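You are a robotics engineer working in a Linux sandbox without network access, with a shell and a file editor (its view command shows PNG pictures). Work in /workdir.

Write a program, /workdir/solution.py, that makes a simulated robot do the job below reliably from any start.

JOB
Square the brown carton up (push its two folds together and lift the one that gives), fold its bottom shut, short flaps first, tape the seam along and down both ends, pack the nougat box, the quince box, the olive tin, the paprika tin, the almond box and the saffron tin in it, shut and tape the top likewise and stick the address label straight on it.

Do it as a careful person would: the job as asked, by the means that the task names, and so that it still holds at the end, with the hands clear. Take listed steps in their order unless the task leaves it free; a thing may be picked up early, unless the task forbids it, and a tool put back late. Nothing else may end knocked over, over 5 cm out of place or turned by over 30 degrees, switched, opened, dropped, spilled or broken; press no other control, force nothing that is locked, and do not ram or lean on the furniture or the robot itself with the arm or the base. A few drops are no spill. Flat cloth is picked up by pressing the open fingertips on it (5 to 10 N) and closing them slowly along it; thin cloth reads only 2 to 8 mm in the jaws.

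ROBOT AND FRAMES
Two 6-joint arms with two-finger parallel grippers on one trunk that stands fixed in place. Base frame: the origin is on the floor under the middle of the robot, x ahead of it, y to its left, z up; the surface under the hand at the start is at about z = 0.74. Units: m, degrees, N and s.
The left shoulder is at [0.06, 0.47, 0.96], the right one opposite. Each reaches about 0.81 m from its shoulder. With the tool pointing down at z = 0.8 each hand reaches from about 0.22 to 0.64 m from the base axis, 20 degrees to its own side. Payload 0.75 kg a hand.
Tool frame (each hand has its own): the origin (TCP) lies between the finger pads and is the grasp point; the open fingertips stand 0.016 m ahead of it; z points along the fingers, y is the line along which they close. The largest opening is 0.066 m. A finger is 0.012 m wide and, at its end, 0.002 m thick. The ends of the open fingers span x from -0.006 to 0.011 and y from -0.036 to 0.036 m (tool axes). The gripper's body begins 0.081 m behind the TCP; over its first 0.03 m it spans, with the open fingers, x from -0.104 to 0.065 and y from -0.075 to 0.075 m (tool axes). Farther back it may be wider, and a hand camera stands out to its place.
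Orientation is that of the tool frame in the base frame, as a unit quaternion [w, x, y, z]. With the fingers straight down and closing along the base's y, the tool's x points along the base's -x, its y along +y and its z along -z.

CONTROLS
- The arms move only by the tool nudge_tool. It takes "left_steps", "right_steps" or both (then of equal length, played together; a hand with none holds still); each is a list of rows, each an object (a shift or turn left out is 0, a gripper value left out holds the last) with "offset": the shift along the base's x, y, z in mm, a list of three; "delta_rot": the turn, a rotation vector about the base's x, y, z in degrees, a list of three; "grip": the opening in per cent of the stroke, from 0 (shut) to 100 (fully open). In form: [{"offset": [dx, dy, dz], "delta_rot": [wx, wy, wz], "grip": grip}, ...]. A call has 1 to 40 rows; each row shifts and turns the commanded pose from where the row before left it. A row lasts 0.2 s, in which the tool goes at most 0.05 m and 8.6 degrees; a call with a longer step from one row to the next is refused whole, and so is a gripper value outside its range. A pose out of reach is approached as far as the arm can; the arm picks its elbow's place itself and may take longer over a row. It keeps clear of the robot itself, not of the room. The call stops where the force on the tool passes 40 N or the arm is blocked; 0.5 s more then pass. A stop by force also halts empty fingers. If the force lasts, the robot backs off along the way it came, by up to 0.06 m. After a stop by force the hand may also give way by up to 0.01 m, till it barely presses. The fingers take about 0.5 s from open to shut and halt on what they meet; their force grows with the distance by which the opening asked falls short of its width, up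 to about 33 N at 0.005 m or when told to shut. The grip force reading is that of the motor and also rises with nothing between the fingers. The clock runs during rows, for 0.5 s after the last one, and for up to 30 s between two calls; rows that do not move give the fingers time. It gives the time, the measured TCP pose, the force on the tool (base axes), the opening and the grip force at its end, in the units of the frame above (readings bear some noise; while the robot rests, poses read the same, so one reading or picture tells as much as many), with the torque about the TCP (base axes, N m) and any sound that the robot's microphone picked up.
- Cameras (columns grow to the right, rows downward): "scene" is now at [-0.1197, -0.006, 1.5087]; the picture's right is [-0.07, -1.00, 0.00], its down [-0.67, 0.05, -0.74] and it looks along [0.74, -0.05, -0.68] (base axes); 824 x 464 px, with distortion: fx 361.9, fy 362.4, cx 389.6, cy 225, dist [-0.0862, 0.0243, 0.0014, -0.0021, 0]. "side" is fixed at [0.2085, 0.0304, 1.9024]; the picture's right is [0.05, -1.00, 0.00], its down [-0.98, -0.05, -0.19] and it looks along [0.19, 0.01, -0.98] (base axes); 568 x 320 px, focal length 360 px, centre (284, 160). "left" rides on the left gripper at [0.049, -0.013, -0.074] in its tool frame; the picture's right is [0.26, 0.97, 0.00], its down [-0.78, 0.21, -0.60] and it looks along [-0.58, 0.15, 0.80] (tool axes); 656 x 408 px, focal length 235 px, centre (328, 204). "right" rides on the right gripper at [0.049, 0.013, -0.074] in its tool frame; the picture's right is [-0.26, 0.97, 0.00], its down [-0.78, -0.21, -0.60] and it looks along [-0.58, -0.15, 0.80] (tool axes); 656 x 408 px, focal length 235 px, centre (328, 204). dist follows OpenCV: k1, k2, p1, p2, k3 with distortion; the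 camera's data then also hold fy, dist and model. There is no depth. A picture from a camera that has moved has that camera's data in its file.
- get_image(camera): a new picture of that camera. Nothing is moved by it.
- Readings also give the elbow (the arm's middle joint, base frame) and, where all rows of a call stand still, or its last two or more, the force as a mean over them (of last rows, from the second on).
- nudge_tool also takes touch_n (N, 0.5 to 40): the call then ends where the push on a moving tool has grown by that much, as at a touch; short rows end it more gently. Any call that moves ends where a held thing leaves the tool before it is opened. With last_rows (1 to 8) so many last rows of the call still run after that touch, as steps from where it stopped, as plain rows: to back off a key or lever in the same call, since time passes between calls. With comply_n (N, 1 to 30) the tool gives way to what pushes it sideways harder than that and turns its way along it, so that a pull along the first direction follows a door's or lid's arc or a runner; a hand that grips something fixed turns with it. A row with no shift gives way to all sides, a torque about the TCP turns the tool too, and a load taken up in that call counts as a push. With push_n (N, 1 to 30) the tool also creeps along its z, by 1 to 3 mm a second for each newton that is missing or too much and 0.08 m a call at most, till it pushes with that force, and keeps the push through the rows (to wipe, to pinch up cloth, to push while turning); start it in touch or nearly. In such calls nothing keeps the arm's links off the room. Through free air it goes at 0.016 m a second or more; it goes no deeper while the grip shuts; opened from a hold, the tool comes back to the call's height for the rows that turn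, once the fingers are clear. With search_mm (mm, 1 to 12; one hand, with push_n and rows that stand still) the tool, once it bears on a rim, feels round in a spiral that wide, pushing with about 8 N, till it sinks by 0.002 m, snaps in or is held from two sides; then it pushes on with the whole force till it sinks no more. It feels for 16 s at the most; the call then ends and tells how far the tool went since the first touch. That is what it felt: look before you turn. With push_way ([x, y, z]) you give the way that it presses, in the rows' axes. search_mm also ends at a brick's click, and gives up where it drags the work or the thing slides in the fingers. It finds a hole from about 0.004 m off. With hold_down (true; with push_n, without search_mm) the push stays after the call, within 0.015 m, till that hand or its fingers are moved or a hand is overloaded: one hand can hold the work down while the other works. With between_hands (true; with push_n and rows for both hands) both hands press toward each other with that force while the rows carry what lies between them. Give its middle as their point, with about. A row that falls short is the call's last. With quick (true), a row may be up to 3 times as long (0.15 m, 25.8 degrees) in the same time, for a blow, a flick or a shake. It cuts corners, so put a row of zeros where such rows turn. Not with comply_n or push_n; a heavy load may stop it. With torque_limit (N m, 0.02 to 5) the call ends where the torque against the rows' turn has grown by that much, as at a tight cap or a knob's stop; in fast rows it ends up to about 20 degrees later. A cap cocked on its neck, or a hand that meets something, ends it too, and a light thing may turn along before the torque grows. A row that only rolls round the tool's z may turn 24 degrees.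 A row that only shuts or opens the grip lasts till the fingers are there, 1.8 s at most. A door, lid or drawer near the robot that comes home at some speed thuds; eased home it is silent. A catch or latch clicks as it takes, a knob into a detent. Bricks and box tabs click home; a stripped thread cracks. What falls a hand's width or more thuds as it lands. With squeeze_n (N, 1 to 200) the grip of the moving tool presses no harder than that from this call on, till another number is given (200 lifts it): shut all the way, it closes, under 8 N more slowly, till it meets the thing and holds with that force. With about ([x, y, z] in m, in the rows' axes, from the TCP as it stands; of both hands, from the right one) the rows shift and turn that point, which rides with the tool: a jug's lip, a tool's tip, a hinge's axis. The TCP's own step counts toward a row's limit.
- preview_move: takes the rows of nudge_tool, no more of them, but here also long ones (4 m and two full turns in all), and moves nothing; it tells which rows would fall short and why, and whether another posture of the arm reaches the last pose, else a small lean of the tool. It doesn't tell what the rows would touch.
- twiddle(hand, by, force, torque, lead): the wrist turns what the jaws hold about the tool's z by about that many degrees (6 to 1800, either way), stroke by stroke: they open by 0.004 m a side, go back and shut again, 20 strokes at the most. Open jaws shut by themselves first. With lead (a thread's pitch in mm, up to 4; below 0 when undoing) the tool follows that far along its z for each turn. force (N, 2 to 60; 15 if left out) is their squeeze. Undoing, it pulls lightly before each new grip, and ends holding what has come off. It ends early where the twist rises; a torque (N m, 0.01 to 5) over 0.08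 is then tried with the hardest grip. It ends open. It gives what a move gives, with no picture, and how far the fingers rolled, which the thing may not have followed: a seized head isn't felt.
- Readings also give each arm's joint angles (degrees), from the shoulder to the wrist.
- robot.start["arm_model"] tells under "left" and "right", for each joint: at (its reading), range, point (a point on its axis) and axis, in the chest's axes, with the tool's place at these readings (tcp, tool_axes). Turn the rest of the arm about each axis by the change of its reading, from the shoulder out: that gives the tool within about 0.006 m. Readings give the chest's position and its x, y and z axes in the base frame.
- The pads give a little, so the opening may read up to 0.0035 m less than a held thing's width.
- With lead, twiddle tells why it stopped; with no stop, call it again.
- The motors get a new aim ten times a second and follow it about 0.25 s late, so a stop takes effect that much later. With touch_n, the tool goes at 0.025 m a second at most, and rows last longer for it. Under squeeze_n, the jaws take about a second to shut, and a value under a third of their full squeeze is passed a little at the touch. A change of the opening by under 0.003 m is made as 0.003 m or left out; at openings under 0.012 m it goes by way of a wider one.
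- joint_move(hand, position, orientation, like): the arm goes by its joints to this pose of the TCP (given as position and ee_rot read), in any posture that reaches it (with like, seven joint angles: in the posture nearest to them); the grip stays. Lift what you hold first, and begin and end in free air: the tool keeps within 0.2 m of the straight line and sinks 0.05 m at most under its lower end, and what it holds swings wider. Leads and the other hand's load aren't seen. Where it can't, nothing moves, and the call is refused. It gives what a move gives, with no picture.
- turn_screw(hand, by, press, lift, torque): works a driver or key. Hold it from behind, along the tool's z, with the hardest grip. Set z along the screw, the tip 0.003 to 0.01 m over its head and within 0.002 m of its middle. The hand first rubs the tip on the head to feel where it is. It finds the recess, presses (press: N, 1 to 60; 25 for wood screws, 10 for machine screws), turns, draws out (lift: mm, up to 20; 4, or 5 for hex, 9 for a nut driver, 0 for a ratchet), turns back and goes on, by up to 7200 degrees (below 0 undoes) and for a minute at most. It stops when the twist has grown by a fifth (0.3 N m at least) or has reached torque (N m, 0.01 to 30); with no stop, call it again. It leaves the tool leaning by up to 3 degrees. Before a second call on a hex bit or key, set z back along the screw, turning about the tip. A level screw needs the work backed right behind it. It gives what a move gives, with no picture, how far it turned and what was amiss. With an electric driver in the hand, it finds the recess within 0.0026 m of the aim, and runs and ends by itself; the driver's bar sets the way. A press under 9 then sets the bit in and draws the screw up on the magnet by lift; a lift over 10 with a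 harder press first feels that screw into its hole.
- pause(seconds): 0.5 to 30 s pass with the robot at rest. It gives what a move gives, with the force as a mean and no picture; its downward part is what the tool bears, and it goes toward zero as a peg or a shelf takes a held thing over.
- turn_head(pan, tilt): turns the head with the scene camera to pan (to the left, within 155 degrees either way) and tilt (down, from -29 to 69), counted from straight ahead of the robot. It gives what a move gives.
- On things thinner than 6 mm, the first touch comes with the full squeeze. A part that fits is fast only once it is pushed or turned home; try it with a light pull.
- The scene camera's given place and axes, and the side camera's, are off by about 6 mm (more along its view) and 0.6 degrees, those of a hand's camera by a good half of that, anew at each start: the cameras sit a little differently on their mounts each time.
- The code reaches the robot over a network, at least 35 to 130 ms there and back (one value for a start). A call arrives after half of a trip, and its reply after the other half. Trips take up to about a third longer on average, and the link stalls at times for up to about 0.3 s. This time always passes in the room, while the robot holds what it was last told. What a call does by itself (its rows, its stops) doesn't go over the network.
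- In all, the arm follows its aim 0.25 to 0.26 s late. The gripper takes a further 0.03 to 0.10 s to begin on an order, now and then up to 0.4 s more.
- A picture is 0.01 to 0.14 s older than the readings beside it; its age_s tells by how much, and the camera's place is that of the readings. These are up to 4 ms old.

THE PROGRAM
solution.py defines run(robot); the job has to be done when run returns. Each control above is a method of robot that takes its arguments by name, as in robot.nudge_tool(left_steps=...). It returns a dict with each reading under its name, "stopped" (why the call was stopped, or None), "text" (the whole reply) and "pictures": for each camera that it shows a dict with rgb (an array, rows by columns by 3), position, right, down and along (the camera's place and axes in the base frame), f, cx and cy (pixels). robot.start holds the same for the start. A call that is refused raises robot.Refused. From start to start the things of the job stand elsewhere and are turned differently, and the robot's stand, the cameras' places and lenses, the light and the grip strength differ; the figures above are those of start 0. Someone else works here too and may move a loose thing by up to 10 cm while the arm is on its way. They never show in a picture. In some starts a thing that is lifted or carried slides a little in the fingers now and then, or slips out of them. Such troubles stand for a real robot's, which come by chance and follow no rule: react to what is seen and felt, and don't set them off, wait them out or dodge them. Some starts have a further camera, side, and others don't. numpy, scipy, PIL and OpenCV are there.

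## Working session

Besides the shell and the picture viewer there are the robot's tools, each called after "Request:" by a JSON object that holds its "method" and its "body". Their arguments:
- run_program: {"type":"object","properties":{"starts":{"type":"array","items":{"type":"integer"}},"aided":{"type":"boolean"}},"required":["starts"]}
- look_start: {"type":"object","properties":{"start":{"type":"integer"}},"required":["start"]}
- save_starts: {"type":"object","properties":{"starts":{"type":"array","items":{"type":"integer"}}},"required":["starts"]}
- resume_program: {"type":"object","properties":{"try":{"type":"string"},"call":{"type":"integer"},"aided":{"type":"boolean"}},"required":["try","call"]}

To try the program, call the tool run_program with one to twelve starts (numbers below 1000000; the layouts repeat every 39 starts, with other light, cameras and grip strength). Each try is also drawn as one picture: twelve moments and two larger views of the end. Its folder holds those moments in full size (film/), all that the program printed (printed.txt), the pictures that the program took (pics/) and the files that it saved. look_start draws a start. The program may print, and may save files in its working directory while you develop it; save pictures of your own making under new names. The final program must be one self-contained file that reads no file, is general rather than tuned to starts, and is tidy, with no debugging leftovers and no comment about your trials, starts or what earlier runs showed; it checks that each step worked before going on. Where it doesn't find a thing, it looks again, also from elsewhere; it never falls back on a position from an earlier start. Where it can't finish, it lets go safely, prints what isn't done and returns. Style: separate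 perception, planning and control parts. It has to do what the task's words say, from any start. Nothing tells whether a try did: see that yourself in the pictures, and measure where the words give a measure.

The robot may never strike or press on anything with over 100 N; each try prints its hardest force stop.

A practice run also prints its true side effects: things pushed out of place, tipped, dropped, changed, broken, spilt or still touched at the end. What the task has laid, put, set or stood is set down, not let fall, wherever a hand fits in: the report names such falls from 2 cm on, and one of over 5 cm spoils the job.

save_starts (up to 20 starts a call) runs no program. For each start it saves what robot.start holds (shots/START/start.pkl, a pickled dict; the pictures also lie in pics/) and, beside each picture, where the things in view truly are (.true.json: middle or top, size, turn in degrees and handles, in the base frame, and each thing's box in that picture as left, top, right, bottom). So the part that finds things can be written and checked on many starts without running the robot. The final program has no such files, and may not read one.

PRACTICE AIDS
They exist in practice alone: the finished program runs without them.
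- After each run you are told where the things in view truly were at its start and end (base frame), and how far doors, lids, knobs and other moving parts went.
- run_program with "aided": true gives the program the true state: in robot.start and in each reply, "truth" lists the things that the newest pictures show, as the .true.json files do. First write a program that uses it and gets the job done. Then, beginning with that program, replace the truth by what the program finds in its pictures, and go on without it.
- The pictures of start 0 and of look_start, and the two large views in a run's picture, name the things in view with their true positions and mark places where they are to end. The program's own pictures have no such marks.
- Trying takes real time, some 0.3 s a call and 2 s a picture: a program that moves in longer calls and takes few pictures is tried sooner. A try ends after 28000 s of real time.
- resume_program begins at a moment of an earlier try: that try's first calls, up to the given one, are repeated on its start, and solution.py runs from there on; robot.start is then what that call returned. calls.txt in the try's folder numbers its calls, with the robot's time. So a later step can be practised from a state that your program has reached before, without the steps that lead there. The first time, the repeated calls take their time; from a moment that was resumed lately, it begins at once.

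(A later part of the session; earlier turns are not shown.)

View /workdir/tmp/a5.png

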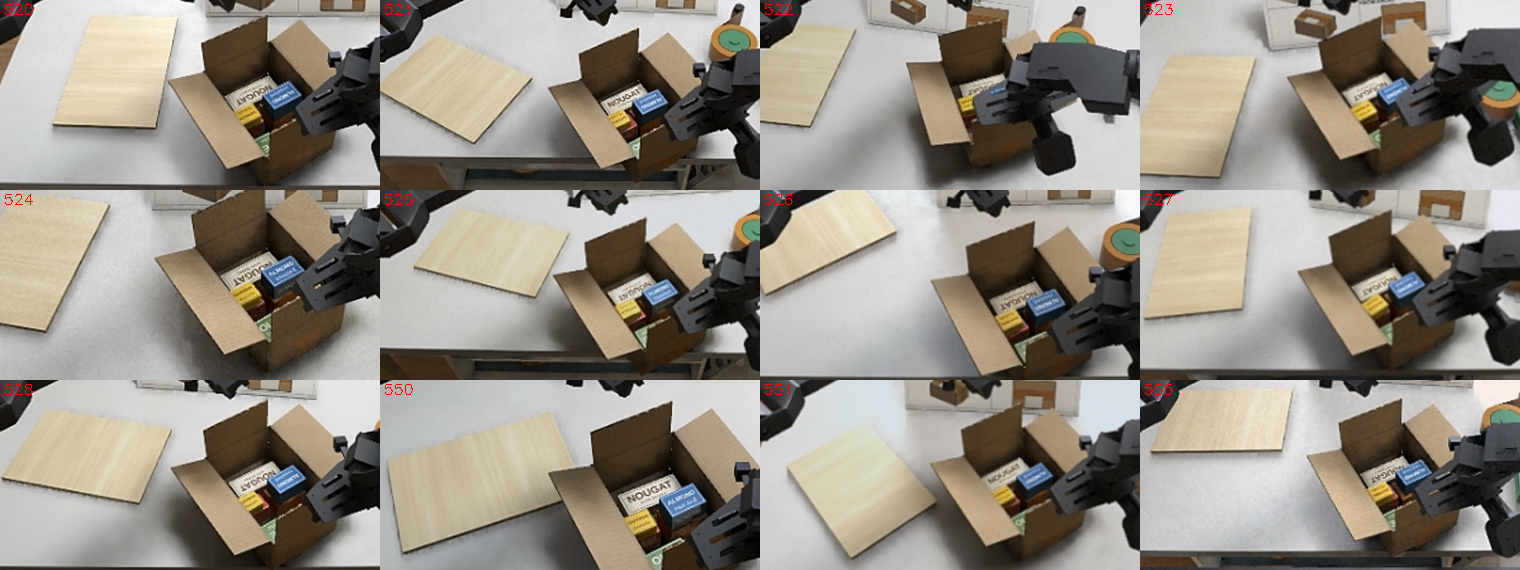

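View /workdir/tmp/a4.png

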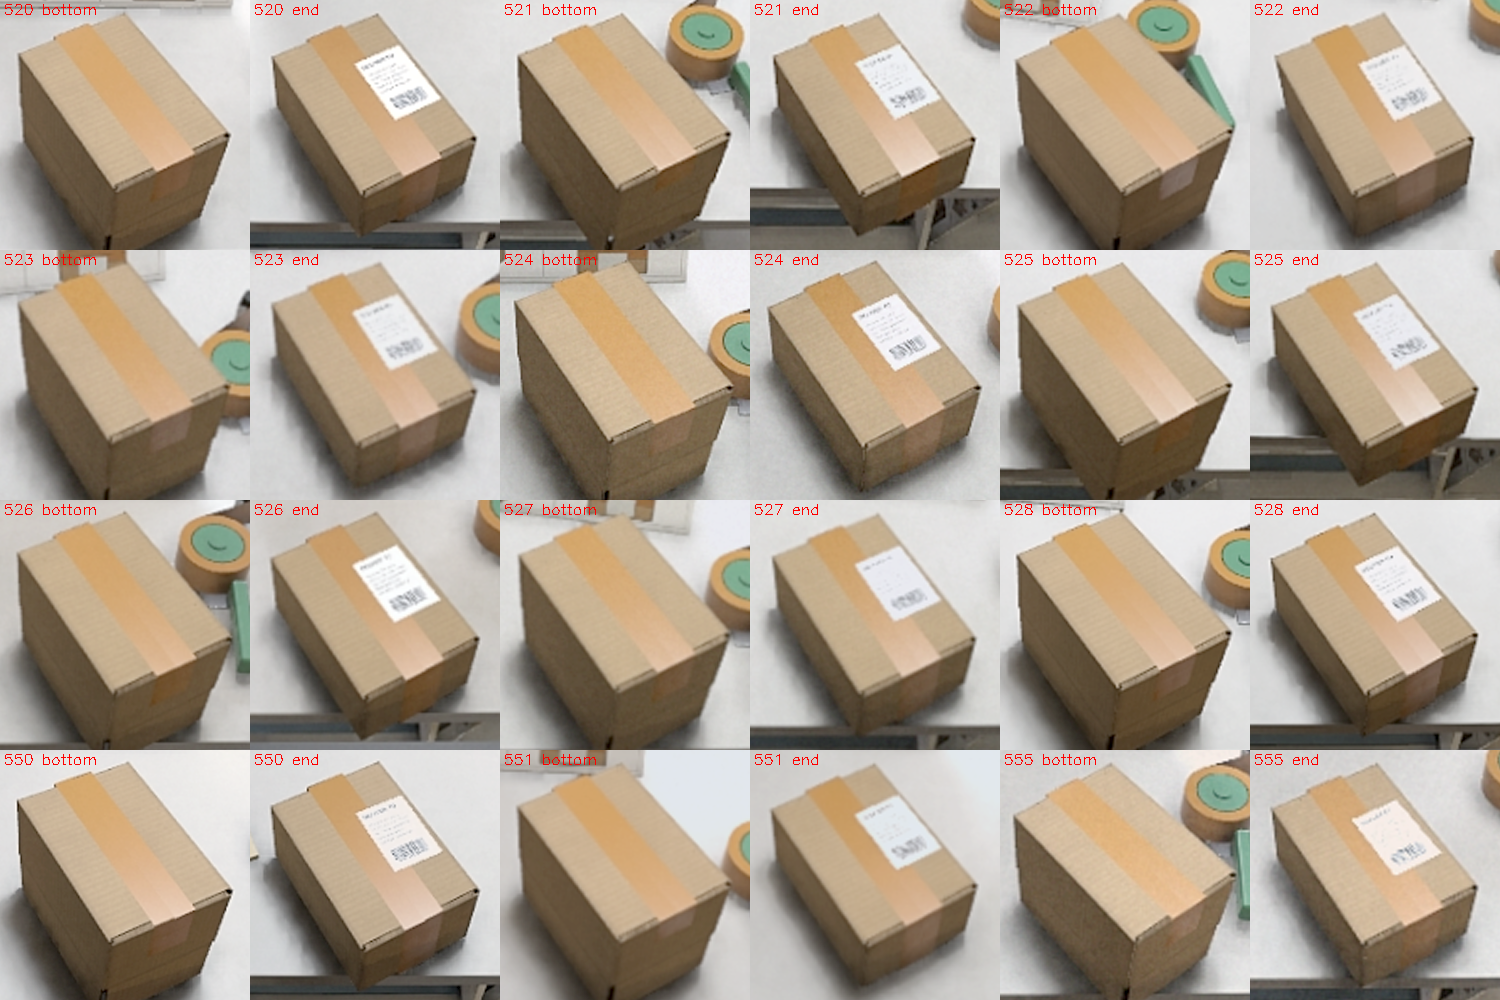

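View /workdir/tmp/a3.png

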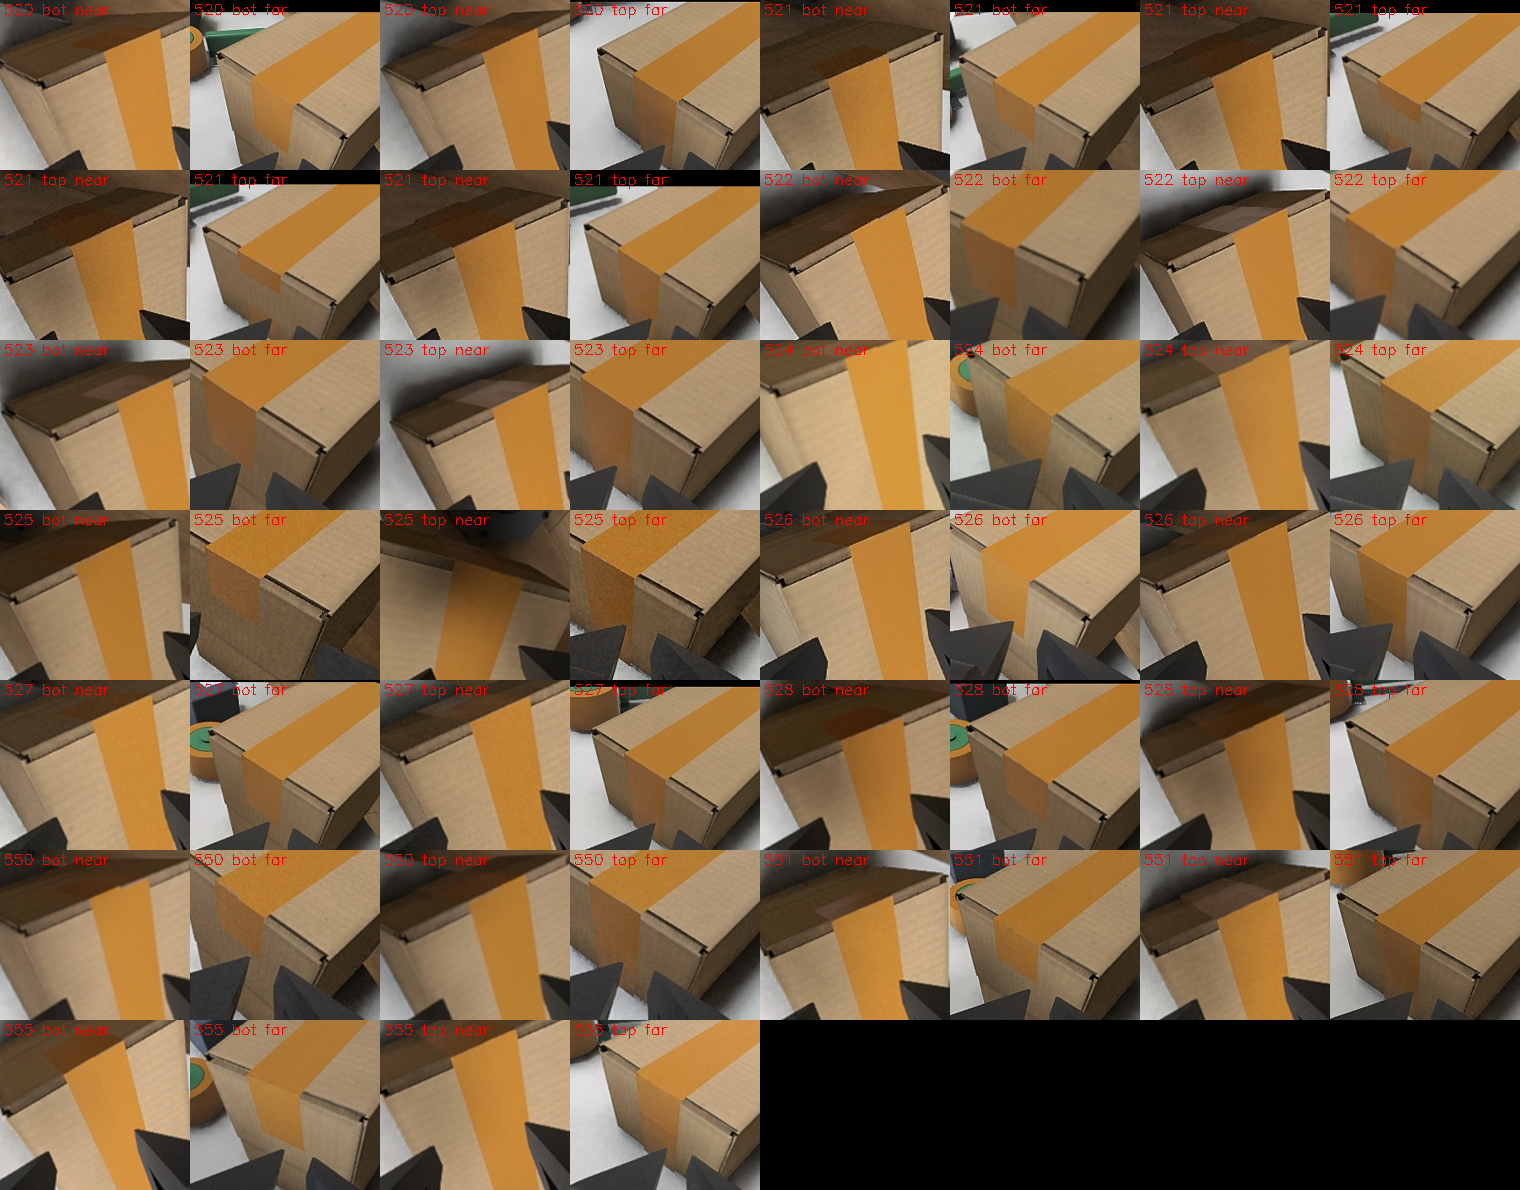

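Request:
{"method": "run_program", "body": {"starts": [529,530,531,532,533,534,535,536,537,538,539,540]}}

```text
start 529: the program ran to its end; ended at 1247 s after 636 calls; force stops 0; side effects: none; picture: runs/142_start529/film.png
truly, at the start (base frame, m): brown carton middle [0.459, 0.075, 0.742], turned -109.0 degrees; nougat box middle [0.415, 0.494, 0.762], turned 47.0 degrees; brown carton inside top [0.42, 0.088, 0.813], turned -109.0 degrees; quince box middle [0.437, 0.401, 0.767], turned 47.0 degrees; olive tin middle [0.508, 0.476, 0.765], turned 47.0 degrees; paprika tin middle [0.488, 0.339, 0.77], turned 47.0 degrees; almond box middle [0.566, 0.421, 0.768], turned 47.0 degrees; saffron tin middle [0.574, 0.336, 0.762], turned 47.0 degrees; address label middle [0.437, -0.415, 0.815], turned -90.0 degrees; brown carton back bottom flap middle [0.335, -0.031, 0.751], turned to 0.0 degrees (shut 90.0, open 0.0); brown carton back wall middle [0.414, -0.058, 0.751], turned to 178.0 degrees (shut 90.0, open 0.0); brown carton back top flap middle [0.494, -0.085, 0.751], turned to 0.0 degrees (shut 90.0, open 0.0); brown carton front bottom flap middle [0.38, 0.102, 0.742], turned to 0.0 degrees (shut 90.0, open 0.0); brown carton left bottom flap middle [0.395, 0.134, 0.748], turned to 0.0 degrees (shut 90.0, open 0.0); brown carton left wall middle [0.471, 0.108, 0.748], turned to 2.0 degrees (shut 90.0, open 0.0); brown carton front top flap middle [0.539, 0.048, 0.742], turned to 0.0 degrees (shut 90.0, open 0.0)
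truly, at the end (base frame, m): brown carton middle [0.337, 0.021, 0.79], turned 29.0 degrees; nougat box middle [0.425, -0.016, 0.759], turned 119.0 degrees; brown carton inside top [0.372, -0.041, 0.748], turned 29.0 degrees; quince box middle [0.387, -0.066, 0.76], turned 121.0 degrees; olive tin middle [0.311, -0.045, 0.762], turned 117.0 degrees; paprika tin middle [0.354, -0.009, 0.763], turned -60.0 degrees; almond box middle [0.387, -0.065, 0.795], turned 120.0 degrees; saffron tin middle [0.354, -0.003, 0.795], turned -60.0 degrees; address label middle [0.393, -0.074, 0.84], turned -63.0 degrees; label feeder middle [0.475, -0.415, 0.777], turned -90.0 degrees; goods board middle [0.487, 0.425, 0.745], turned 47.0 degrees; green tape gun middle [0.424, -0.269, 0.769], turned -4.0 degrees
truly, parts that move: brown carton back bottom flap turns from 90 (shut) to 0 (open) degrees: 0 at the start, -10.3 to 90.7 on the way, 90 at the end; brown carton back wall turns from 90 (shut) to 0 (open) degrees: 178 at the start, 45 to 178 on the way, 90.5 at the end; brown carton back top flap turns from 90 (shut) to 0 (open) degrees: 0 at the start, -127.1 to 90.7 on the way, 90.5 at the end; brown carton front bottom flap turns from 90 (shut) to 0 (open) degrees: 0 at the start, -1.5 to 90.7 on the way, 90 at the end; brown carton left bottom flap turns from 90 (shut) to 0 (open) degrees: 0 at the start, 0 to 141.7 on the way, 89.7 at the end; brown carton left wall turns from 90 (shut) to 0 (open) degrees: 2 at the start, 2 to 135 on the way, 89.5 at the end; brown carton front top flap turns from 90 (shut) to 0 (open) degrees: 0 at the start, -124 to 90.7 on the way, 90.5 at the end; brown carton left top flap turns from 90 (shut) to 0 (open) degrees: 0 at the start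, 0 to 138.8 on the way, 92.6 at the end

start 530: the program ran to its end; ended at 1175 s after 581 calls; force stops 0; side effects: none; picture: runs/142_start530/film.png
truly, at the start (base frame, m): brown carton middle [0.396, 0.055, 0.742], turned -116.0 degrees; nougat box middle [0.408, 0.34, 0.762], turned 89.0 degrees; brown carton inside top [0.358, 0.073, 0.813], turned -116.0 degrees; quince box middle [0.487, 0.286, 0.767], turned 89.0 degrees; olive tin middle [0.49, 0.39, 0.765], turned 89.0 degrees; paprika tin middle [0.567, 0.274, 0.77], turned 89.0 degrees; almond box middle [0.57, 0.388, 0.768], turned 89.0 degrees; saffron tin middle [0.632, 0.33, 0.762], turned 89.0 degrees; address label middle [0.487, -0.419, 0.815], turned -86.0 degrees; brown carton back bottom flap middle [0.259, -0.034, 0.751], turned to 0.0 degrees (shut 90.0, open 0.0); brown carton back wall middle [0.334, -0.071, 0.751], turned to 178.0 degrees (shut 90.0, open 0.0); brown carton back top flap middle [0.41, -0.108, 0.751], turned to 0.0 degrees (shut 90.0, open 0.0); brown carton front bottom flap middle [0.321, 0.091, 0.742], turned to 0.0 degrees (shut 90.0, open 0.0); brown carton left bottom flap middle [0.34, 0.121, 0.748], turned to 0.0 degrees (shut 90.0, open 0.0); brown carton left wall middle [0.411, 0.086, 0.748], turned to 2.0 degrees (shut 90.0, open 0.0); brown carton front top flap middle [0.471, 0.018, 0.742], turned to 0.0 degrees (shut 90.0, open 0.0)
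truly, at the end (base frame, m): brown carton middle [0.333, 0.019, 0.79], turned 27.0 degrees; nougat box middle [0.418, -0.02, 0.759], turned 117.0 degrees; quince box middle [0.382, -0.073, 0.76], turned 118.0 degrees; olive tin middle [0.305, -0.051, 0.762], turned 115.0 degrees; paprika tin middle [0.35, -0.011, 0.763], turned 114.0 degrees; almond box middle [0.382, -0.071, 0.795], turned 118.0 degrees; saffron tin middle [0.348, -0.006, 0.795], turned 115.0 degrees; address label middle [0.386, -0.074, 0.84], turned -63.0 degrees; label feeder middle [0.525, -0.417, 0.777], turned -86.0 degrees; green tape gun middle [0.429, -0.253, 0.769], turned -5.0 degrees; goods board middle [0.508, 0.337, 0.745], turned 89.0 degrees
truly, parts that move: brown carton back bottom flap turns from 90 (shut) to 0 (open) degrees: 0 at the start, -10.3 to 90.8 on the way, 90 at the end; brown carton back wall turns from 90 (shut) to 0 (open) degrees: 178 at the start, 45 to 178 on the way, 90.2 at the end; brown carton back top flap turns from 90 (shut) to 0 (open) degrees: 0 at the start, -124.2 to 90.8 on the way, 90.7 at the end; brown carton front bottom flap turns from 90 (shut) to 0 (open) degrees: 0 at the start, -2 to 90.7 on the way, 90 at the end; brown carton left bottom flap turns from 90 (shut) to 0 (open) degrees: 0 at the start, 0 to 139.7 on the way, 89.7 at the end; brown carton left wall turns from 90 (shut) to 0 (open) degrees: 2 at the start, 2 to 135 on the way, 89.8 at the end; brown carton front top flap turns from 90 (shut) to 0 (open) degrees: 0 at the start, -125.6 to 90.8 on the way, 90.7 at the end; brown carton left top flap turns from 90 (shut) to 0 (open) degrees: 0 at the start, 0 to 139.4 on the way, 94.8 at the end

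start 531: the program ran to its end; ended at 1058 s after 549 calls; force stops 0; side effects: none; picture: runs/142_start531/film.png
truly, at the start (base frame, m): brown carton middle [0.459, 0.018, 0.742], turned -105.0 degrees; nougat box middle [0.472, 0.355, 0.762], turned 107.0 degrees; brown carton inside top [0.419, 0.029, 0.813], turned -105.0 degrees; quince box middle [0.564, 0.328, 0.767], turned 107.0 degrees; olive tin middle [0.533, 0.428, 0.765], turned 107.0 degrees; paprika tin middle [0.643, 0.342, 0.77], turned 107.0 degrees; almond box middle [0.61, 0.451, 0.768], turned 107.0 degrees; saffron tin middle [0.688, 0.416, 0.762], turned 107.0 degrees; address label middle [0.52, -0.506, 0.815], turned -77.0 degrees; brown carton back bottom flap middle [0.342, -0.095, 0.751], turned to 0.0 degrees (shut 90.0, open 0.0); brown carton back wall middle [0.423, -0.117, 0.751], turned to 178.0 degrees (shut 90.0, open 0.0); brown carton front bottom flap middle [0.379, 0.04, 0.742], turned to 0.0 degrees (shut 90.0, open 0.0); brown carton left bottom flap middle [0.392, 0.073, 0.748], turned to 0.0 degrees (shut 90.0, open 0.0); brown carton left wall middle [0.469, 0.052, 0.748], turned to 2.0 degrees (shut 90.0, open 0.0); brown carton back top flap middle [0.504, -0.139, 0.751], turned to 0.0 degrees (shut 90.0, open 0.0); brown carton front top flap middle [0.54, -0.004, 0.742], turned to 0.0 degrees (shut 90.0, open 0.0)
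truly, at the end (base frame, m): brown carton middle [0.33, 0.014, 0.79], turned 29.0 degrees; nougat box middle [0.417, -0.023, 0.759], turned -63.0 degrees; brown carton inside top [0.364, -0.049, 0.748], turned 29.0 degrees; quince box middle [0.379, -0.074, 0.76], turned 120.0 degrees; olive tin middle [0.303, -0.055, 0.762], turned -62.0 degrees; paprika tin middle [0.346, -0.015, 0.763], turned 120.0 degrees; almond box middle [0.385, -0.077, 0.795], turned 119.0 degrees; saffron tin middle [0.346, -0.006, 0.795], turned 121.0 degrees; address label middle [0.383, -0.082, 0.84], turned -61.0 degrees; label feeder middle [0.557, -0.497, 0.777], turned -77.0 degrees; green tape gun middle [0.503, -0.315, 0.769], turned 5.0 degrees; goods board middle [0.568, 0.384, 0.745], turned 107.0 degrees; brown carton left top flap middle [0.303, -0.083, 0.834], turned to 90.9 degrees (shut 90.0, open 0.0)
truly, parts that move: brown carton back bottom flap turns from 90 (shut) to 0 (open) degrees: 0 at the start, -10.1 to 90.6 on the way, 90 at the end; brown carton back wall turns from 90 (shut) to 0 (open) degrees: 178 at the start, 45 to 178 on the way, 90.5 at the end; brown carton front bottom flap turns from 90 (shut) to 0 (open) degrees: 0 at the start, -1.6 to 90.6 on the way, 90 at the end; brown carton left bottom flap turns from 90 (shut) to 0 (open) degrees: 0 at the start, 0 to 139.6 on the way, 89.7 at the end; brown carton left wall turns from 90 (shut) to 0 (open) degrees: 2 at the start, 2 to 135 on the way, 89.5 at the end; brown carton back top flap turns from 90 (shut) to 0 (open) degrees: 0 at the start, -125.8 to 90.5 on the way, 90.4 at the end; brown carton front top flap turns from 90 (shut) to 0 (open) degrees: 0 at the start, -123.4 to 90.5 on the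 way, 90.4 at the end; brown carton left top flap turns from 90 (shut) to 0 (open) degrees: 0 at the start, 0 to 139.2 on the way, 90.9 at the end

start 532: the program ran to its end; ended at 1433 s after 728 calls; force stops 0; side effects: none; picture: runs/142_start532/film.png
truly, at the start (base frame, m): brown carton middle [0.436, 0.08, 0.742], turned -72.0 degrees; nougat box middle [0.423, 0.276, 0.762], turned 176.0 degrees; brown carton inside top [0.396, 0.067, 0.813], turned -72.0 degrees; quince box middle [0.48, 0.353, 0.767], turned 176.0 degrees; olive tin middle [0.376, 0.359, 0.765], turned 176.0 degrees; paprika tin middle [0.494, 0.432, 0.77], turned 176.0 degrees; almond box middle [0.381, 0.439, 0.768], turned 176.0 degrees; saffron tin middle [0.441, 0.499, 0.762], turned 176.0 degrees; address label middle [0.406, -0.44, 0.815], turned -113.0 degrees; brown carton front bottom flap middle [0.356, 0.054, 0.742], turned to 0.0 degrees (shut 90.0, open 0.0); brown carton back bottom flap middle [0.399, -0.079, 0.751], turned to 0.0 degrees (shut 90.0, open 0.0); brown carton left bottom flap middle [0.349, 0.089, 0.748], turned to 0.0 degrees (shut 90.0, open 0.0); goods board middle [0.429, 0.376, 0.745], turned 176.0 degrees; brown carton back wall middle [0.478, -0.054, 0.751], turned to 178.0 degrees (shut 90.0, open 0.0); brown carton left wall middle [0.426, 0.113, 0.748], turned to 2.0 degrees (shut 90.0, open 0.0); brown carton front top flap middle [0.516, 0.105, 0.742], turned to 0.0 degrees (shut 90.0, open 0.0)
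truly, at the end (base frame, m): brown carton middle [0.402, -0.108, 0.79], turned -151.0 degrees; nougat box middle [0.313, -0.068, 0.759], turned -63.0 degrees; quince box middle [0.353, -0.017, 0.76], turned -62.0 degrees; olive tin middle [0.428, -0.035, 0.762], turned 120.0 degrees; paprika tin middle [0.387, -0.08, 0.763], turned -61.0 degrees; almond box middle [0.354, -0.019, 0.795], turned 115.0 degrees; saffron tin middle [0.385, -0.081, 0.795], turned -60.0 degrees; address label middle [0.389, -0.077, 0.841], turned -61.0 degrees; label feeder middle [0.441, -0.455, 0.777], turned -113.0 degrees; goods board middle [0.429, 0.376, 0.745], turned 176.0 degrees; green tape gun middle [0.44, -0.247, 0.769], turned 7.0 degrees
truly, parts that move: brown carton front bottom flap turns from 90 (shut) to 0 (open) degrees: 0 at the start, -1.6 to 90.6 on the way, 90 at the end; brown carton back bottom flap turns from 90 (shut) to 0 (open) degrees: 0 at the start, -9.7 to 90.7 on the way, 90 at the end; brown carton left bottom flap turns from 90 (shut) to 0 (open) degrees: 0 at the start, 0 to 139.3 on the way, 89.7 at the end; brown carton back wall turns from 90 (shut) to 0 (open) degrees: 178 at the start, 45 to 178 on the way, 90.5 at the end; brown carton left wall turns from 90 (shut) to 0 (open) degrees: 2 at the start, 2 to 135 on the way, 89.5 at the end; brown carton front top flap turns from 90 (shut) to 0 (open) degrees: 0 at the start, -124.3 to 90.6 on the way, 90.4 at the end; brown carton left top flap turns from 90 (shut) to 0 (open) degrees: 0 at the start, 0 to 139.5 on the way, 90.3 at the end; brown carton back top flap turns from 90 (shut) to 0 (open) degrees: 0 at the start, -130 to 90.6 on the way, 90.4 at the end

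start 533: the program ran to its end; ended at 1251 s after 621 calls; force stops 0; side effects: none; picture: runs/142_start533/film.png
truly, at the start (base frame, m): brown carton middle [0.415, -0.014, 0.742], turned -118.0 degrees; nougat box middle [0.374, 0.409, 0.762], turned 22.0 degrees; brown carton inside top [0.377, 0.005, 0.813], turned -118.0 degrees; quince box middle [0.355, 0.315, 0.767], turned 22.0 degrees; olive tin middle [0.452, 0.353, 0.765], turned 22.0 degrees; paprika tin middle [0.375, 0.237, 0.77], turned 22.0 degrees; almond box middle [0.481, 0.279, 0.768], turned 22.0 degrees; saffron tin middle [0.452, 0.199, 0.762], turned 22.0 degrees; address label middle [0.451, -0.516, 0.815], turned -111.0 degrees; goods board middle [0.411, 0.316, 0.745], turned 22.0 degrees; brown carton back bottom flap middle [0.275, -0.098, 0.751], turned to 0.0 degrees (shut 90.0, open 0.0); brown carton back wall middle [0.349, -0.138, 0.751], turned to 178.0 degrees (shut 90.0, open 0.0); brown carton front bottom flap middle [0.341, 0.025, 0.742], turned to 0.0 degrees (shut 90.0, open 0.0); brown carton left bottom flap middle [0.361, 0.054, 0.748], turned to 0.0 degrees (shut 90.0, open 0.0); brown carton left wall middle [0.431, 0.017, 0.748], turned to 2.0 degrees (shut 90.0, open 0.0); brown carton back top flap middle [0.423, -0.177, 0.751], turned to 0.0 degrees (shut 90.0, open 0.0)
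truly, at the end (base frame, m): brown carton middle [0.335, 0.018, 0.79], turned 29.0 degrees; nougat box middle [0.425, -0.022, 0.759], turned 120.0 degrees; quince box middle [0.387, -0.071, 0.76], turned -62.0 degrees; olive tin middle [0.309, -0.059, 0.762], turned -61.0 degrees; paprika tin middle [0.351, -0.007, 0.763], turned 119.0 degrees; almond box middle [0.386, -0.073, 0.795], turned -61.0 degrees; saffron tin middle [0.352, -0.007, 0.795], turned 116.0 degrees; address label middle [0.388, -0.074, 0.84], turned -61.0 degrees; label feeder middle [0.486, -0.53, 0.777], turned -111.0 degrees; green tape gun middle [0.437, -0.349, 0.769], turned -8.0 degrees; goods board middle [0.411, 0.316, 0.745], turned 22.0 degrees
truly, parts that move: brown carton back bottom flap turns from 90 (shut) to 0 (open) degrees: 0 at the start, -10.1 to 90.5 on the way, 90 at the end; brown carton back wall turns from 90 (shut) to 0 (open) degrees: 178 at the start, 45 to 178 on the way, 90.4 at the end; brown carton front bottom flap turns from 90 (shut) to 0 (open) degrees: 0 at the start, -2.1 to 90.5 on the way, 90 at the end; brown carton left bottom flap turns from 90 (shut) to 0 (open) degrees: 0 at the start, 0 to 140.7 on the way, 89.7 at the end; brown carton left wall turns from 90 (shut) to 0 (open) degrees: 2 at the start, 2 to 135 on the way, 89.6 at the end; brown carton back top flap turns from 90 (shut) to 0 (open) degrees: 0 at the start, -126.3 to 90.8 on the way, 90.6 at the end; brown carton left top flap turns from 90 (shut) to 0 (open) degrees: 0 at the start, 0 to 139 on the way, 94.1 at the end; brown carton front top flap turns from 90 (shut) to 0 (open) degrees: 0 at the start, -123.3 to 90.8 on the way, 90.6 at the end

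start 534: the program ran to its end; ended at 1174 s after 566 calls; force stops 0; side effects: none; picture: runs/142_start534/film.png
truly, at the start (base frame, m): brown carton middle [0.45, 0.071, 0.742], turned -116.0 degrees; nougat box middle [0.587, 0.325, 0.762], turned -128.0 degrees; brown carton inside top [0.412, 0.089, 0.813], turned -116.0 degrees; quince box middle [0.556, 0.416, 0.767], turned -128.0 degrees; olive tin middle [0.492, 0.334, 0.765], turned -128.0 degrees; paprika tin middle [0.499, 0.473, 0.77], turned -128.0 degrees; almond box middle [0.429, 0.383, 0.768], turned -128.0 degrees; saffron tin middle [0.413, 0.468, 0.762], turned -128.0 degrees; address label middle [0.504, -0.504, 0.815], turned -96.0 degrees; goods board middle [0.508, 0.387, 0.745], turned -128.0 degrees; brown carton back bottom flap middle [0.313, -0.019, 0.751], turned to 0.0 degrees (shut 90.0, open 0.0); brown carton left bottom flap middle [0.393, 0.137, 0.748], turned to 0.0 degrees (shut 90.0, open 0.0); brown carton back wall middle [0.389, -0.055, 0.751], turned to 178.0 degrees (shut 90.0, open 0.0); brown carton front bottom flap middle [0.374, 0.107, 0.742], turned to 0.0 degrees (shut 90.0, open 0.0); brown carton left wall middle [0.465, 0.102, 0.748], turned to 2.0 degrees (shut 90.0, open 0.0); brown carton back top flap middle [0.464, -0.092, 0.751], turned to 0.0 degrees (shut 90.0, open 0.0)
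truly, at the end (base frame, m): brown carton middle [0.332, 0.015, 0.79], turned 28.0 degrees; nougat box middle [0.417, -0.025, 0.759], turned -64.0 degrees; brown carton inside top [0.365, -0.048, 0.748], turned 28.0 degrees; quince box middle [0.38, -0.073, 0.76], turned -61.0 degrees; olive tin middle [0.305, -0.055, 0.762], turned -61.0 degrees; paprika tin middle [0.346, -0.011, 0.763], turned -62.0 degrees; almond box middle [0.38, -0.072, 0.795], turned -63.0 degrees; saffron tin middle [0.348, -0.014, 0.795], turned 118.0 degrees; address label middle [0.385, -0.079, 0.84], turned -61.0 degrees; label feeder middle [0.542, -0.507, 0.777], turned -96.0 degrees; goods board middle [0.508, 0.387, 0.745], turned -128.0 degrees; green tape gun middle [0.459, -0.309, 0.769], turned 15.0 degrees
truly, parts that move: brown carton back bottom flap turns from 90 (shut) to 0 (open) degrees: 0 at the start, -10 to 90.5 on the way, 90 at the end; brown carton left bottom flap turns from 90 (shut) to 0 (open) degrees: 0 at the start, 0 to 140.5 on the way, 89.7 at the end; brown carton back wall turns from 90 (shut) to 0 (open) degrees: 178 at the start, 45 to 178 on the way, 90.3 at the end; brown carton front bottom flap turns from 90 (shut) to 0 (open) degrees: 0 at the start, -2.9 to 90.5 on the way, 90 at the end; brown carton left wall turns from 90 (shut) to 0 (open) degrees: 2 at the start, 2 to 135 on the way, 89.7 at the end; brown carton back top flap turns from 90 (shut) to 0 (open) degrees: 0 at the start, -126.3 to 90.9 on the way, 90.7 at the end; brown carton left top flap turns from 90 (shut) to 0 (open) degrees: 0 at the start, 0 to 139.1 on the way, 95.1 at the end; brown carton front top flap turns from 90 (shut) to 0 (open) degrees: 0 at the start,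 -122.5 to 90.9 on the way, 90.7 at the end

start 535: the program ran to its end; ended at 1209 s after 609 calls; force stops 0; side effects: none; picture: runs/142_start535/film.png
truly, at the start (base frame, m): brown carton middle [0.454, 0.007, 0.742], turned -97.0 degrees; nougat box middle [0.536, 0.252, 0.762], turned -131.0 degrees; brown carton inside top [0.412, 0.012, 0.813], turned -97.0 degrees; quince box middle [0.509, 0.344, 0.767], turned -131.0 degrees; olive tin middle [0.442, 0.265, 0.765], turned -131.0 degrees; paprika tin middle [0.455, 0.403, 0.77], turned -131.0 degrees; almond box middle [0.381, 0.317, 0.768], turned -131.0 degrees; saffron tin middle [0.37, 0.402, 0.762], turned -131.0 degrees; address label middle [0.519, -0.491, 0.815], turned -79.0 degrees; brown carton front bottom flap middle [0.37, 0.016, 0.742], turned to 0.0 degrees (shut 90.0, open 0.0); brown carton left bottom flap middle [0.378, 0.051, 0.748], turned to 0.0 degrees (shut 90.0, open 0.0); brown carton back bottom flap middle [0.354, -0.123, 0.751], turned to 0.0 degrees (shut 90.0, open 0.0); brown carton left wall middle [0.458, 0.042, 0.748], turned to 2.0 degrees (shut 90.0, open 0.0); brown carton back wall middle [0.438, -0.132, 0.751], turned to 178.0 degrees (shut 90.0, open 0.0); goods board middle [0.46, 0.317, 0.745], turned -131.0 degrees; brown carton left top flap middle [0.537, 0.032, 0.748], turned to 0.0 degrees (shut 90.0, open 0.0)
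truly, at the end (base frame, m): brown carton middle [0.331, 0.016, 0.79], turned 30.0 degrees; nougat box middle [0.423, -0.016, 0.759], turned 118.0 degrees; quince box middle [0.386, -0.069, 0.76], turned -61.0 degrees; olive tin middle [0.305, -0.057, 0.762], turned -62.0 degrees; paprika tin middle [0.349, -0.009, 0.763], turned 120.0 degrees; almond box middle [0.387, -0.072, 0.795], turned 118.0 degrees; saffron tin middle [0.346, -0.008, 0.795], turned -62.0 degrees; address label middle [0.384, -0.078, 0.84], turned -61.0 degrees; label feeder middle [0.557, -0.484, 0.777], turned -79.0 degrees; goods board middle [0.46, 0.317, 0.745], turned -131.0 degrees; green tape gun middle [0.454, -0.311, 0.769], turned 8.0 degrees
truly, parts that move: brown carton front bottom flap turns from 90 (shut) to 0 (open) degrees: 0 at the start, -1.5 to 90.7 on the way, 90 at the end; brown carton left bottom flap turns from 90 (shut) to 0 (open) degrees: 0 at the start, 0 to 139.3 on the way, 89.7 at the end; brown carton back bottom flap turns from 90 (shut) to 0 (open) degrees: 0 at the start, -10.2 to 90.8 on the way, 90 at the end; brown carton left wall turns from 90 (shut) to 0 (open) degrees: 2 at the start, 2 to 135 on the way, 89.7 at the end; brown carton back wall turns from 90 (shut) to 0 (open) degrees: 178 at the start, 45 to 178 on the way, 90.3 at the end; brown carton left top flap turns from 90 (shut) to 0 (open) degrees: 0 at the start, 0 to 139.1 on the way, 94 at the end; brown carton front top flap turns from 90 (shut) to 0 (open) degrees: 0 at the start, -122.9 to 90.8 on the way, 90.6 at the end; brown carton back top flap turns from 90 (shut) to 0 (open) degrees: 0 at the start, -125 to 90.8 on the way, 90.6 at the end

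start 536: the program ran to its end; ended at 1280 s after 638 calls; force stops 0; side effects: none; picture: runs/142_start536/film.png
truly, at the start (base frame, m): brown carton middle [0.427, 0.145, 0.742], turned -120.0 degrees; nougat box middle [0.623, 0.414, 0.762], turned -105.0 degrees; brown carton inside top [0.391, 0.166, 0.813], turned -120.0 degrees; quince box middle [0.559, 0.485, 0.767], turned -105.0 degrees; olive tin middle [0.532, 0.385, 0.765], turned -105.0 degrees; paprika tin middle [0.484, 0.515, 0.77], turned -105.0 degrees; almond box middle [0.455, 0.405, 0.768], turned -105.0 degrees; saffron tin middle [0.407, 0.477, 0.762], turned -105.0 degrees; address label middle [0.448, -0.465, 0.815], turned -58.0 degrees; brown carton back bottom flap middle [0.285, 0.065, 0.751], turned to 0.0 degrees (shut 90.0, open 0.0); brown carton back wall middle [0.358, 0.023, 0.751], turned to 178.0 degrees (shut 90.0, open 0.0); brown carton back top flap middle [0.431, -0.018, 0.751], turned to 0.0 degrees (shut 90.0, open 0.0); brown carton front bottom flap middle [0.354, 0.186, 0.742], turned to 0.0 degrees (shut 90.0, open 0.0); brown carton left bottom flap middle [0.375, 0.215, 0.748], turned to 0.0 degrees (shut 90.0, open 0.0); brown carton left wall middle [0.445, 0.175, 0.748], turned to 2.0 degrees (shut 90.0, open 0.0); brown carton front top flap middle [0.5, 0.103, 0.742], turned to 0.0 degrees (shut 90.0, open 0.0)
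truly, at the end (base frame, m): brown carton middle [0.341, 0.014, 0.79], turned 28.0 degrees; nougat box middle [0.428, -0.026, 0.759], turned 117.0 degrees; quince box middle [0.389, -0.077, 0.76], turned 118.0 degrees; olive tin middle [0.316, -0.051, 0.762], turned -63.0 degrees; paprika tin middle [0.357, -0.015, 0.763], turned 118.0 degrees; almond box middle [0.388, -0.074, 0.795], turned -62.0 degrees; saffron tin middle [0.357, -0.009, 0.795], turned -65.0 degrees; address label middle [0.395, -0.08, 0.84], turned -63.0 degrees; label feeder middle [0.48, -0.445, 0.777], turned -58.0 degrees; goods board middle [0.526, 0.44, 0.745], turned -105.0 degrees; green tape gun middle [0.426, -0.268, 0.769], turned -5.0 degrees
truly, parts that move: brown carton back bottom flap turns from 90 (shut) to 0 (open) degrees: 0 at the start, -10.4 to 90.7 on the way, 90 at the end; brown carton back wall turns from 90 (shut) to 0 (open) degrees: 178 at the start, 45 to 178 on the way, 90.1 at the end; brown carton back top flap turns from 90 (shut) to 0 (open) degrees: 0 at the start, -129.6 to 90.8 on the way, 90.6 at the end; brown carton front bottom flap turns from 90 (shut) to 0 (open) degrees: 0 at the start, -0.3 to 90.7 on the way, 90 at the end; brown carton left bottom flap turns from 90 (shut) to 0 (open) degrees: 0 at the start, 0 to 139.5 on the way, 89.7 at the end; brown carton left wall turns from 90 (shut) to 0 (open) degrees: 2 at the start, 2 to 135 on the way, 89.9 at the end; brown carton front top flap turns from 90 (shut) to 0 (open) degrees: 0 at the start, -124.2 to 90.8 on the way, 90.6 at the end; brown carton left top flap turns from 90 (shut) to 0 (open) degrees: 0 at the start, 0 to 139.8 on the way, 94.1 at the end

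start 537: the program ran to its end; ended at 1092 s after 552 calls; force stops 0; side effects: none; picture: runs/142_start537/film.png
truly, at the start (base frame, m): brown carton middle [0.424, 0.042, 0.742], turned -87.0 degrees; nougat box middle [0.422, 0.376, 0.762], turned 100.0 degrees; brown carton inside top [0.382, 0.04, 0.813], turned -87.0 degrees; quince box middle [0.51, 0.339, 0.767], turned 100.0 degrees; olive tin middle [0.491, 0.442, 0.765], turned 100.0 degrees; paprika tin middle [0.591, 0.344, 0.77], turned 100.0 degrees; almond box middle [0.57, 0.456, 0.768], turned 100.0 degrees; saffron tin middle [0.643, 0.411, 0.762], turned 100.0 degrees; address label middle [0.529, -0.506, 0.815], turned -99.0 degrees; brown carton back bottom flap middle [0.347, -0.102, 0.751], turned to 0.0 degrees (shut 90.0, open 0.0); goods board middle [0.52, 0.394, 0.745], turned 100.0 degrees; brown carton front bottom flap middle [0.34, 0.038, 0.742], turned to 0.0 degrees (shut 90.0, open 0.0); brown carton left bottom flap middle [0.342, 0.073, 0.748], turned to 0.0 degrees (shut 90.0, open 0.0); brown carton back wall middle [0.431, -0.098, 0.751], turned to 178.0 degrees (shut 90.0, open 0.0); brown carton left wall middle [0.422, 0.077, 0.748], turned to 2.0 degrees (shut 90.0, open 0.0); brown carton back top flap middle [0.515, -0.094, 0.751], turned to 0.0 degrees (shut 90.0, open 0.0)
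truly, at the end (base frame, m): brown carton middle [0.332, 0.018, 0.79], turned 29.0 degrees; nougat box middle [0.425, -0.021, 0.759], turned 120.0 degrees; brown carton inside top [0.367, -0.045, 0.748], turned 29.0 degrees; quince box middle [0.384, -0.067, 0.76], turned 120.0 degrees; olive tin middle [0.304, -0.052, 0.762], turned -61.0 degrees; paprika tin middle [0.349, -0.009, 0.763], turned -60.0 degrees; almond box middle [0.386, -0.07, 0.795], turned 120.0 degrees; saffron tin middle [0.35, -0.011, 0.795], turned 120.0 degrees; address label middle [0.388, -0.074, 0.84], turned -61.0 degrees; label feeder middle [0.567, -0.512, 0.777], turned -99.0 degrees; goods board middle [0.52, 0.394, 0.745], turned 100.0 degrees; green tape gun middle [0.497, -0.306, 0.769], turned 2.0 degrees
truly, parts that move: brown carton back bottom flap turns from 90 (shut) to 0 (open) degrees: 0 at the start, -9.8 to 90.8 on the way, 90 at the end; brown carton front bottom flap turns from 90 (shut) to 0 (open) degrees: 0 at the start, -2.4 to 90.8 on the way, 90 at the end; brown carton left bottom flap turns from 90 (shut) to 0 (open) degrees: 0 at the start, 0 to 140.3 on the way, 89.7 at the end; brown carton back wall turns from 90 (shut) to 0 (open) degrees: 178 at the start, 45 to 178 on the way, 90.3 at the end; brown carton left wall turns from 90 (shut) to 0 (open) degrees: 2 at the start, 2 to 135 on the way, 89.7 at the end; brown carton back top flap turns from 90 (shut) to 0 (open) degrees: 0 at the start, -123.7 to 90.8 on the way, 90.7 at the end; brown carton left top flap turns from 90 (shut) to 0 (open) degrees: 0 at the start, 0 to 139.3 on the way, 94.6 at the end; brown carton front top flap turns from 90 (shut) to 0 (open) degrees: 0 at the start, -126.5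 to 90.8 on the way, 90.7 at the end

start 538: the program ran to its end; ended at 1125 s after 566 calls; force stops 0; side effects: none; picture: runs/142_start538/film.png
truly, at the start (base frame, m): brown carton middle [0.349, 0.05, 0.742], turned -96.0 degrees; nougat box middle [0.519, 0.29, 0.762], turned -114.0 degrees; brown carton inside top [0.307, 0.055, 0.813], turned -96.0 degrees; quince box middle [0.467, 0.37, 0.767], turned -114.0 degrees; olive tin middle [0.425, 0.274, 0.765], turned -114.0 degrees; paprika tin middle [0.398, 0.411, 0.77], turned -114.0 degrees; almond box middle [0.352, 0.306, 0.768], turned -114.0 degrees; saffron tin middle [0.316, 0.384, 0.762], turned -114.0 degrees; address label middle [0.436, -0.511, 0.815], turned -53.0 degrees; goods board middle [0.428, 0.33, 0.745], turned -114.0 degrees; brown carton back bottom flap middle [0.25, -0.08, 0.751], turned to 0.0 degrees (shut 90.0, open 0.0); brown carton back wall middle [0.333, -0.089, 0.751], turned to 178.0 degrees (shut 90.0, open 0.0); brown carton front bottom flap middle [0.265, 0.059, 0.742], turned to 0.0 degrees (shut 90.0, open 0.0); brown carton left bottom flap middle [0.273, 0.094, 0.748], turned to 0.0 degrees (shut 90.0, open 0.0); brown carton back top flap middle [0.417, -0.098, 0.751], turned to 0.0 degrees (shut 90.0, open 0.0); brown carton left wall middle [0.352, 0.085, 0.748], turned to 2.0 degrees (shut 90.0, open 0.0)
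truly, at the end (base frame, m): brown carton middle [0.339, 0.02, 0.79], turned 28.0 degrees; nougat box middle [0.425, -0.016, 0.759], turned -63.0 degrees; olive tin middle [0.314, -0.053, 0.762], turned 123.0 degrees; paprika tin middle [0.351, -0.006, 0.763], turned -62.0 degrees; almond box middle [0.389, -0.073, 0.795], turned -60.0 degrees; saffron tin middle [0.353, -0.007, 0.795], turned 119.0 degrees; address label middle [0.39, -0.072, 0.84], turned -61.0 degrees; label feeder middle [0.467, -0.489, 0.777], turned -53.0 degrees; goods board middle [0.428, 0.33, 0.745], turned -114.0 degrees; green tape gun middle [0.452, -0.282, 0.769], turned -2.0 degrees
truly, parts that move: brown carton back bottom flap turns from 90 (shut) to 0 (open) degrees: 0 at the start, -10.1 to 90.6 on the way, 90 at the end; brown carton back wall turns from 90 (shut) to 0 (open) degrees: 178 at the start, 45 to 178 on the way, 90.5 at the end; brown carton front bottom flap turns from 90 (shut) to 0 (open) degrees: 0 at the start, -2.2 to 90.6 on the way, 90 at the end; brown carton left bottom flap turns from 90 (shut) to 0 (open) degrees: 0 at the start, 0 to 140.8 on the way, 89.7 at the end; brown carton back top flap turns from 90 (shut) to 0 (open) degrees: 0 at the start, -125.4 to 90.6 on the way, 90.5 at the end; brown carton left wall turns from 90 (shut) to 0 (open) degrees: 2 at the start, 2 to 135 on the way, 89.5 at the end; brown carton front top flap turns from 90 (shut) to 0 (open) degrees: 0 at the start, -125.2 to 90.6 on the way, 90.5 at the end; brown carton left top flap turns from 90 (shut) to 0 (open) degrees: 0 at the start, 0 to 139.1 on the way, 91.7 at the end

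start 539: the program ran to its end; ended at 1193 s after 592 calls; force stops 1, the hardest at 40 N; side effects: none; picture: runs/142_start539/film.png
truly, at the start (base frame, m): brown carton middle [0.479, 0.063, 0.742], turned -112.0 degrees; nougat box middle [0.426, 0.433, 0.762], turned 61.0 degrees; brown carton inside top [0.44, 0.078, 0.813], turned -112.0 degrees; quince box middle [0.471, 0.349, 0.767], turned 61.0 degrees; olive tin middle [0.521, 0.44, 0.765], turned 61.0 degrees; paprika tin middle [0.537, 0.302, 0.77], turned 61.0 degrees; almond box middle [0.591, 0.402, 0.768], turned 61.0 degrees; saffron tin middle [0.62, 0.321, 0.762], turned 61.0 degrees; address label middle [0.469, -0.522, 0.815], turned -60.0 degrees; brown carton back bottom flap middle [0.349, -0.036, 0.751], turned to 0.0 degrees (shut 90.0, open 0.0); brown carton back wall middle [0.427, -0.067, 0.751], turned to 178.0 degrees (shut 90.0, open 0.0); goods board middle [0.514, 0.385, 0.745], turned 61.0 degrees; brown carton back top flap middle [0.505, -0.098, 0.751], turned to 0.0 degrees (shut 90.0, open 0.0); brown carton front bottom flap middle [0.401, 0.094, 0.742], turned to 0.0 degrees (shut 90.0, open 0.0); brown carton left bottom flap middle [0.418, 0.125, 0.748], turned to 0.0 degrees (shut 90.0, open 0.0); brown carton left wall middle [0.492, 0.095, 0.748], turned to 2.0 degrees (shut 90.0, open 0.0)
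truly, at the end (base frame, m): brown carton middle [0.338, 0.018, 0.79], turned 29.0 degrees; nougat box middle [0.427, -0.023, 0.759], turned 118.0 degrees; brown carton inside top [0.373, -0.045, 0.748], turned 29.0 degrees; quince box middle [0.387, -0.071, 0.76], turned 120.0 degrees; olive tin middle [0.312, -0.054, 0.762], turned 117.0 degrees; paprika tin middle [0.355, -0.01, 0.763], turned 118.0 degrees; almond box middle [0.386, -0.068, 0.795], turned 119.0 degrees; saffron tin middle [0.353, -0.013, 0.795], turned -61.0 degrees; address label middle [0.388, -0.076, 0.841], turned -61.0 degrees; label feeder middle [0.502, -0.503, 0.777], turned -60.0 degrees; green tape gun middle [0.449, -0.33, 0.769], turned -5.0 degrees; goods board middle [0.514, 0.385, 0.745], turned 61.0 degrees
truly, parts that move: brown carton back bottom flap turns from 90 (shut) to 0 (open) degrees: 0 at the start, -9.9 to 90.5 on the way, 90 at the end; brown carton back wall turns from 90 (shut) to 0 (open) degrees: 178 at the start, 45 to 178 on the way, 90 at the end; brown carton back top flap turns from 90 (shut) to 0 (open) degrees: 0 at the start, -125.5 to 90.7 on the way, 90.3 at the end; brown carton front bottom flap turns from 90 (shut) to 0 (open) degrees: 0 at the start, -2.5 to 90.5 on the way, 90 at the end; brown carton left bottom flap turns from 90 (shut) to 0 (open) degrees: 0 at the start, 0 to 142.2 on the way, 89.7 at the end; brown carton left wall turns from 90 (shut) to 0 (open) degrees: 2 at the start, 2 to 135 on the way, 90 at the end; brown carton front top flap turns from 90 (shut) to 0 (open) degrees: 0 at the start, -122.6 to 90.6 on the way, 90.3 at the end; brown carton left top flap turns from 90 (shut) to 0 (open) degrees: 0 at the start,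 0 to 139.6 on the way, 90 at the end

start 540: the program ran to its end; ended at 1049 s after 521 calls; force stops 0; side effects: none; picture: runs/142_start540/film.png
truly, at the start (base frame, m): brown carton middle [0.389, 0.029, 0.742], turned -66.0 degrees; nougat box middle [0.495, 0.336, 0.762], turned -74.0 degrees; brown carton inside top [0.351, 0.012, 0.813], turned -66.0 degrees; quince box middle [0.404, 0.365, 0.767], turned -74.0 degrees; olive tin middle [0.432, 0.264, 0.765], turned -74.0 degrees; paprika tin middle [0.324, 0.353, 0.77], turned -74.0 degrees; almond box middle [0.355, 0.243, 0.768], turned -74.0 degrees; saffron tin middle [0.278, 0.281, 0.762], turned -74.0 degrees; address label middle [0.429, -0.508, 0.815], turned -92.0 degrees; brown carton front bottom flap middle [0.313, -0.005, 0.742], turned to 0.0 degrees (shut 90.0, open 0.0); brown carton left bottom flap middle [0.302, 0.029, 0.748], turned to 0.0 degrees (shut 90.0, open 0.0); brown carton left wall middle [0.375, 0.061, 0.748], turned to 2.0 degrees (shut 90.0, open 0.0); brown carton back bottom flap middle [0.369, -0.133, 0.751], turned to 0.0 degrees (shut 90.0, open 0.0); brown carton back wall middle [0.446, -0.098, 0.751], turned to 178.0 degrees (shut 90.0, open 0.0); brown carton left top flap middle [0.448, 0.094, 0.748], turned to 0.0 degrees (shut 90.0, open 0.0); brown carton front top flap middle [0.466, 0.063, 0.742], turned to 0.0 degrees (shut 90.0, open 0.0)
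truly, at the end (base frame, m): brown carton middle [0.327, 0.016, 0.79], turned 29.0 degrees; nougat box middle [0.421, -0.023, 0.759], turned -62.0 degrees; brown carton inside top [0.362, -0.047, 0.748], turned 29.0 degrees; quince box middle [0.375, -0.071, 0.76], turned 118.0 degrees; olive tin middle [0.301, -0.054, 0.762], turned -64.0 degrees; paprika tin middle [0.343, -0.008, 0.763], turned 119.0 degrees; almond box middle [0.376, -0.071, 0.795], turned 118.0 degrees; saffron tin middle [0.342, -0.008, 0.795], turned 117.0 degrees; address label middle [0.38, -0.076, 0.84], turned -61.0 degrees; label feeder middle [0.467, -0.509, 0.777], turned -92.0 degrees; green tape gun middle [0.405, -0.32, 0.769], turned 7.0 degrees; goods board middle [0.399, 0.309, 0.745], turned -74.0 degrees
truly, parts that move: brown carton front bottom flap turns from 90 (shut) to 0 (open) degrees: 0 at the start, -2.9 to 90.6 on the way, 90 at the end; brown carton left bottom flap turns from 90 (shut) to 0 (open) degrees: 0 at the start, 0 to 138.3 on the way, 89.7 at the end; brown carton left wall turns from 90 (shut) to 0 (open) degrees: 2 at the start, 2 to 135 on the way, 89.6 at the end; brown carton back bottom flap turns from 90 (shut) to 0 (open) degrees: 0 at the start, -9.2 to 90.6 on the way, 90 at the end; brown carton back wall turns from 90 (shut) to 0 (open) degrees: 178 at the start, 45 to 178 on the way, 90.4 at the end; brown carton left top flap turns from 90 (shut) to 0 (open) degrees: 0 at the start, 0 to 139.1 on the way, 92.8 at the end; brown carton front top flap turns from 90 (shut) to 0 (open) degrees: 0 at the start, -122.9 to 90.7 on the way, 90.5 at the end; brown carton back top flap turns from 90 (shut) to 0 (open) degrees: 0 at the start, -123.6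 to 90.6 on the way, 90.5 at the end
```

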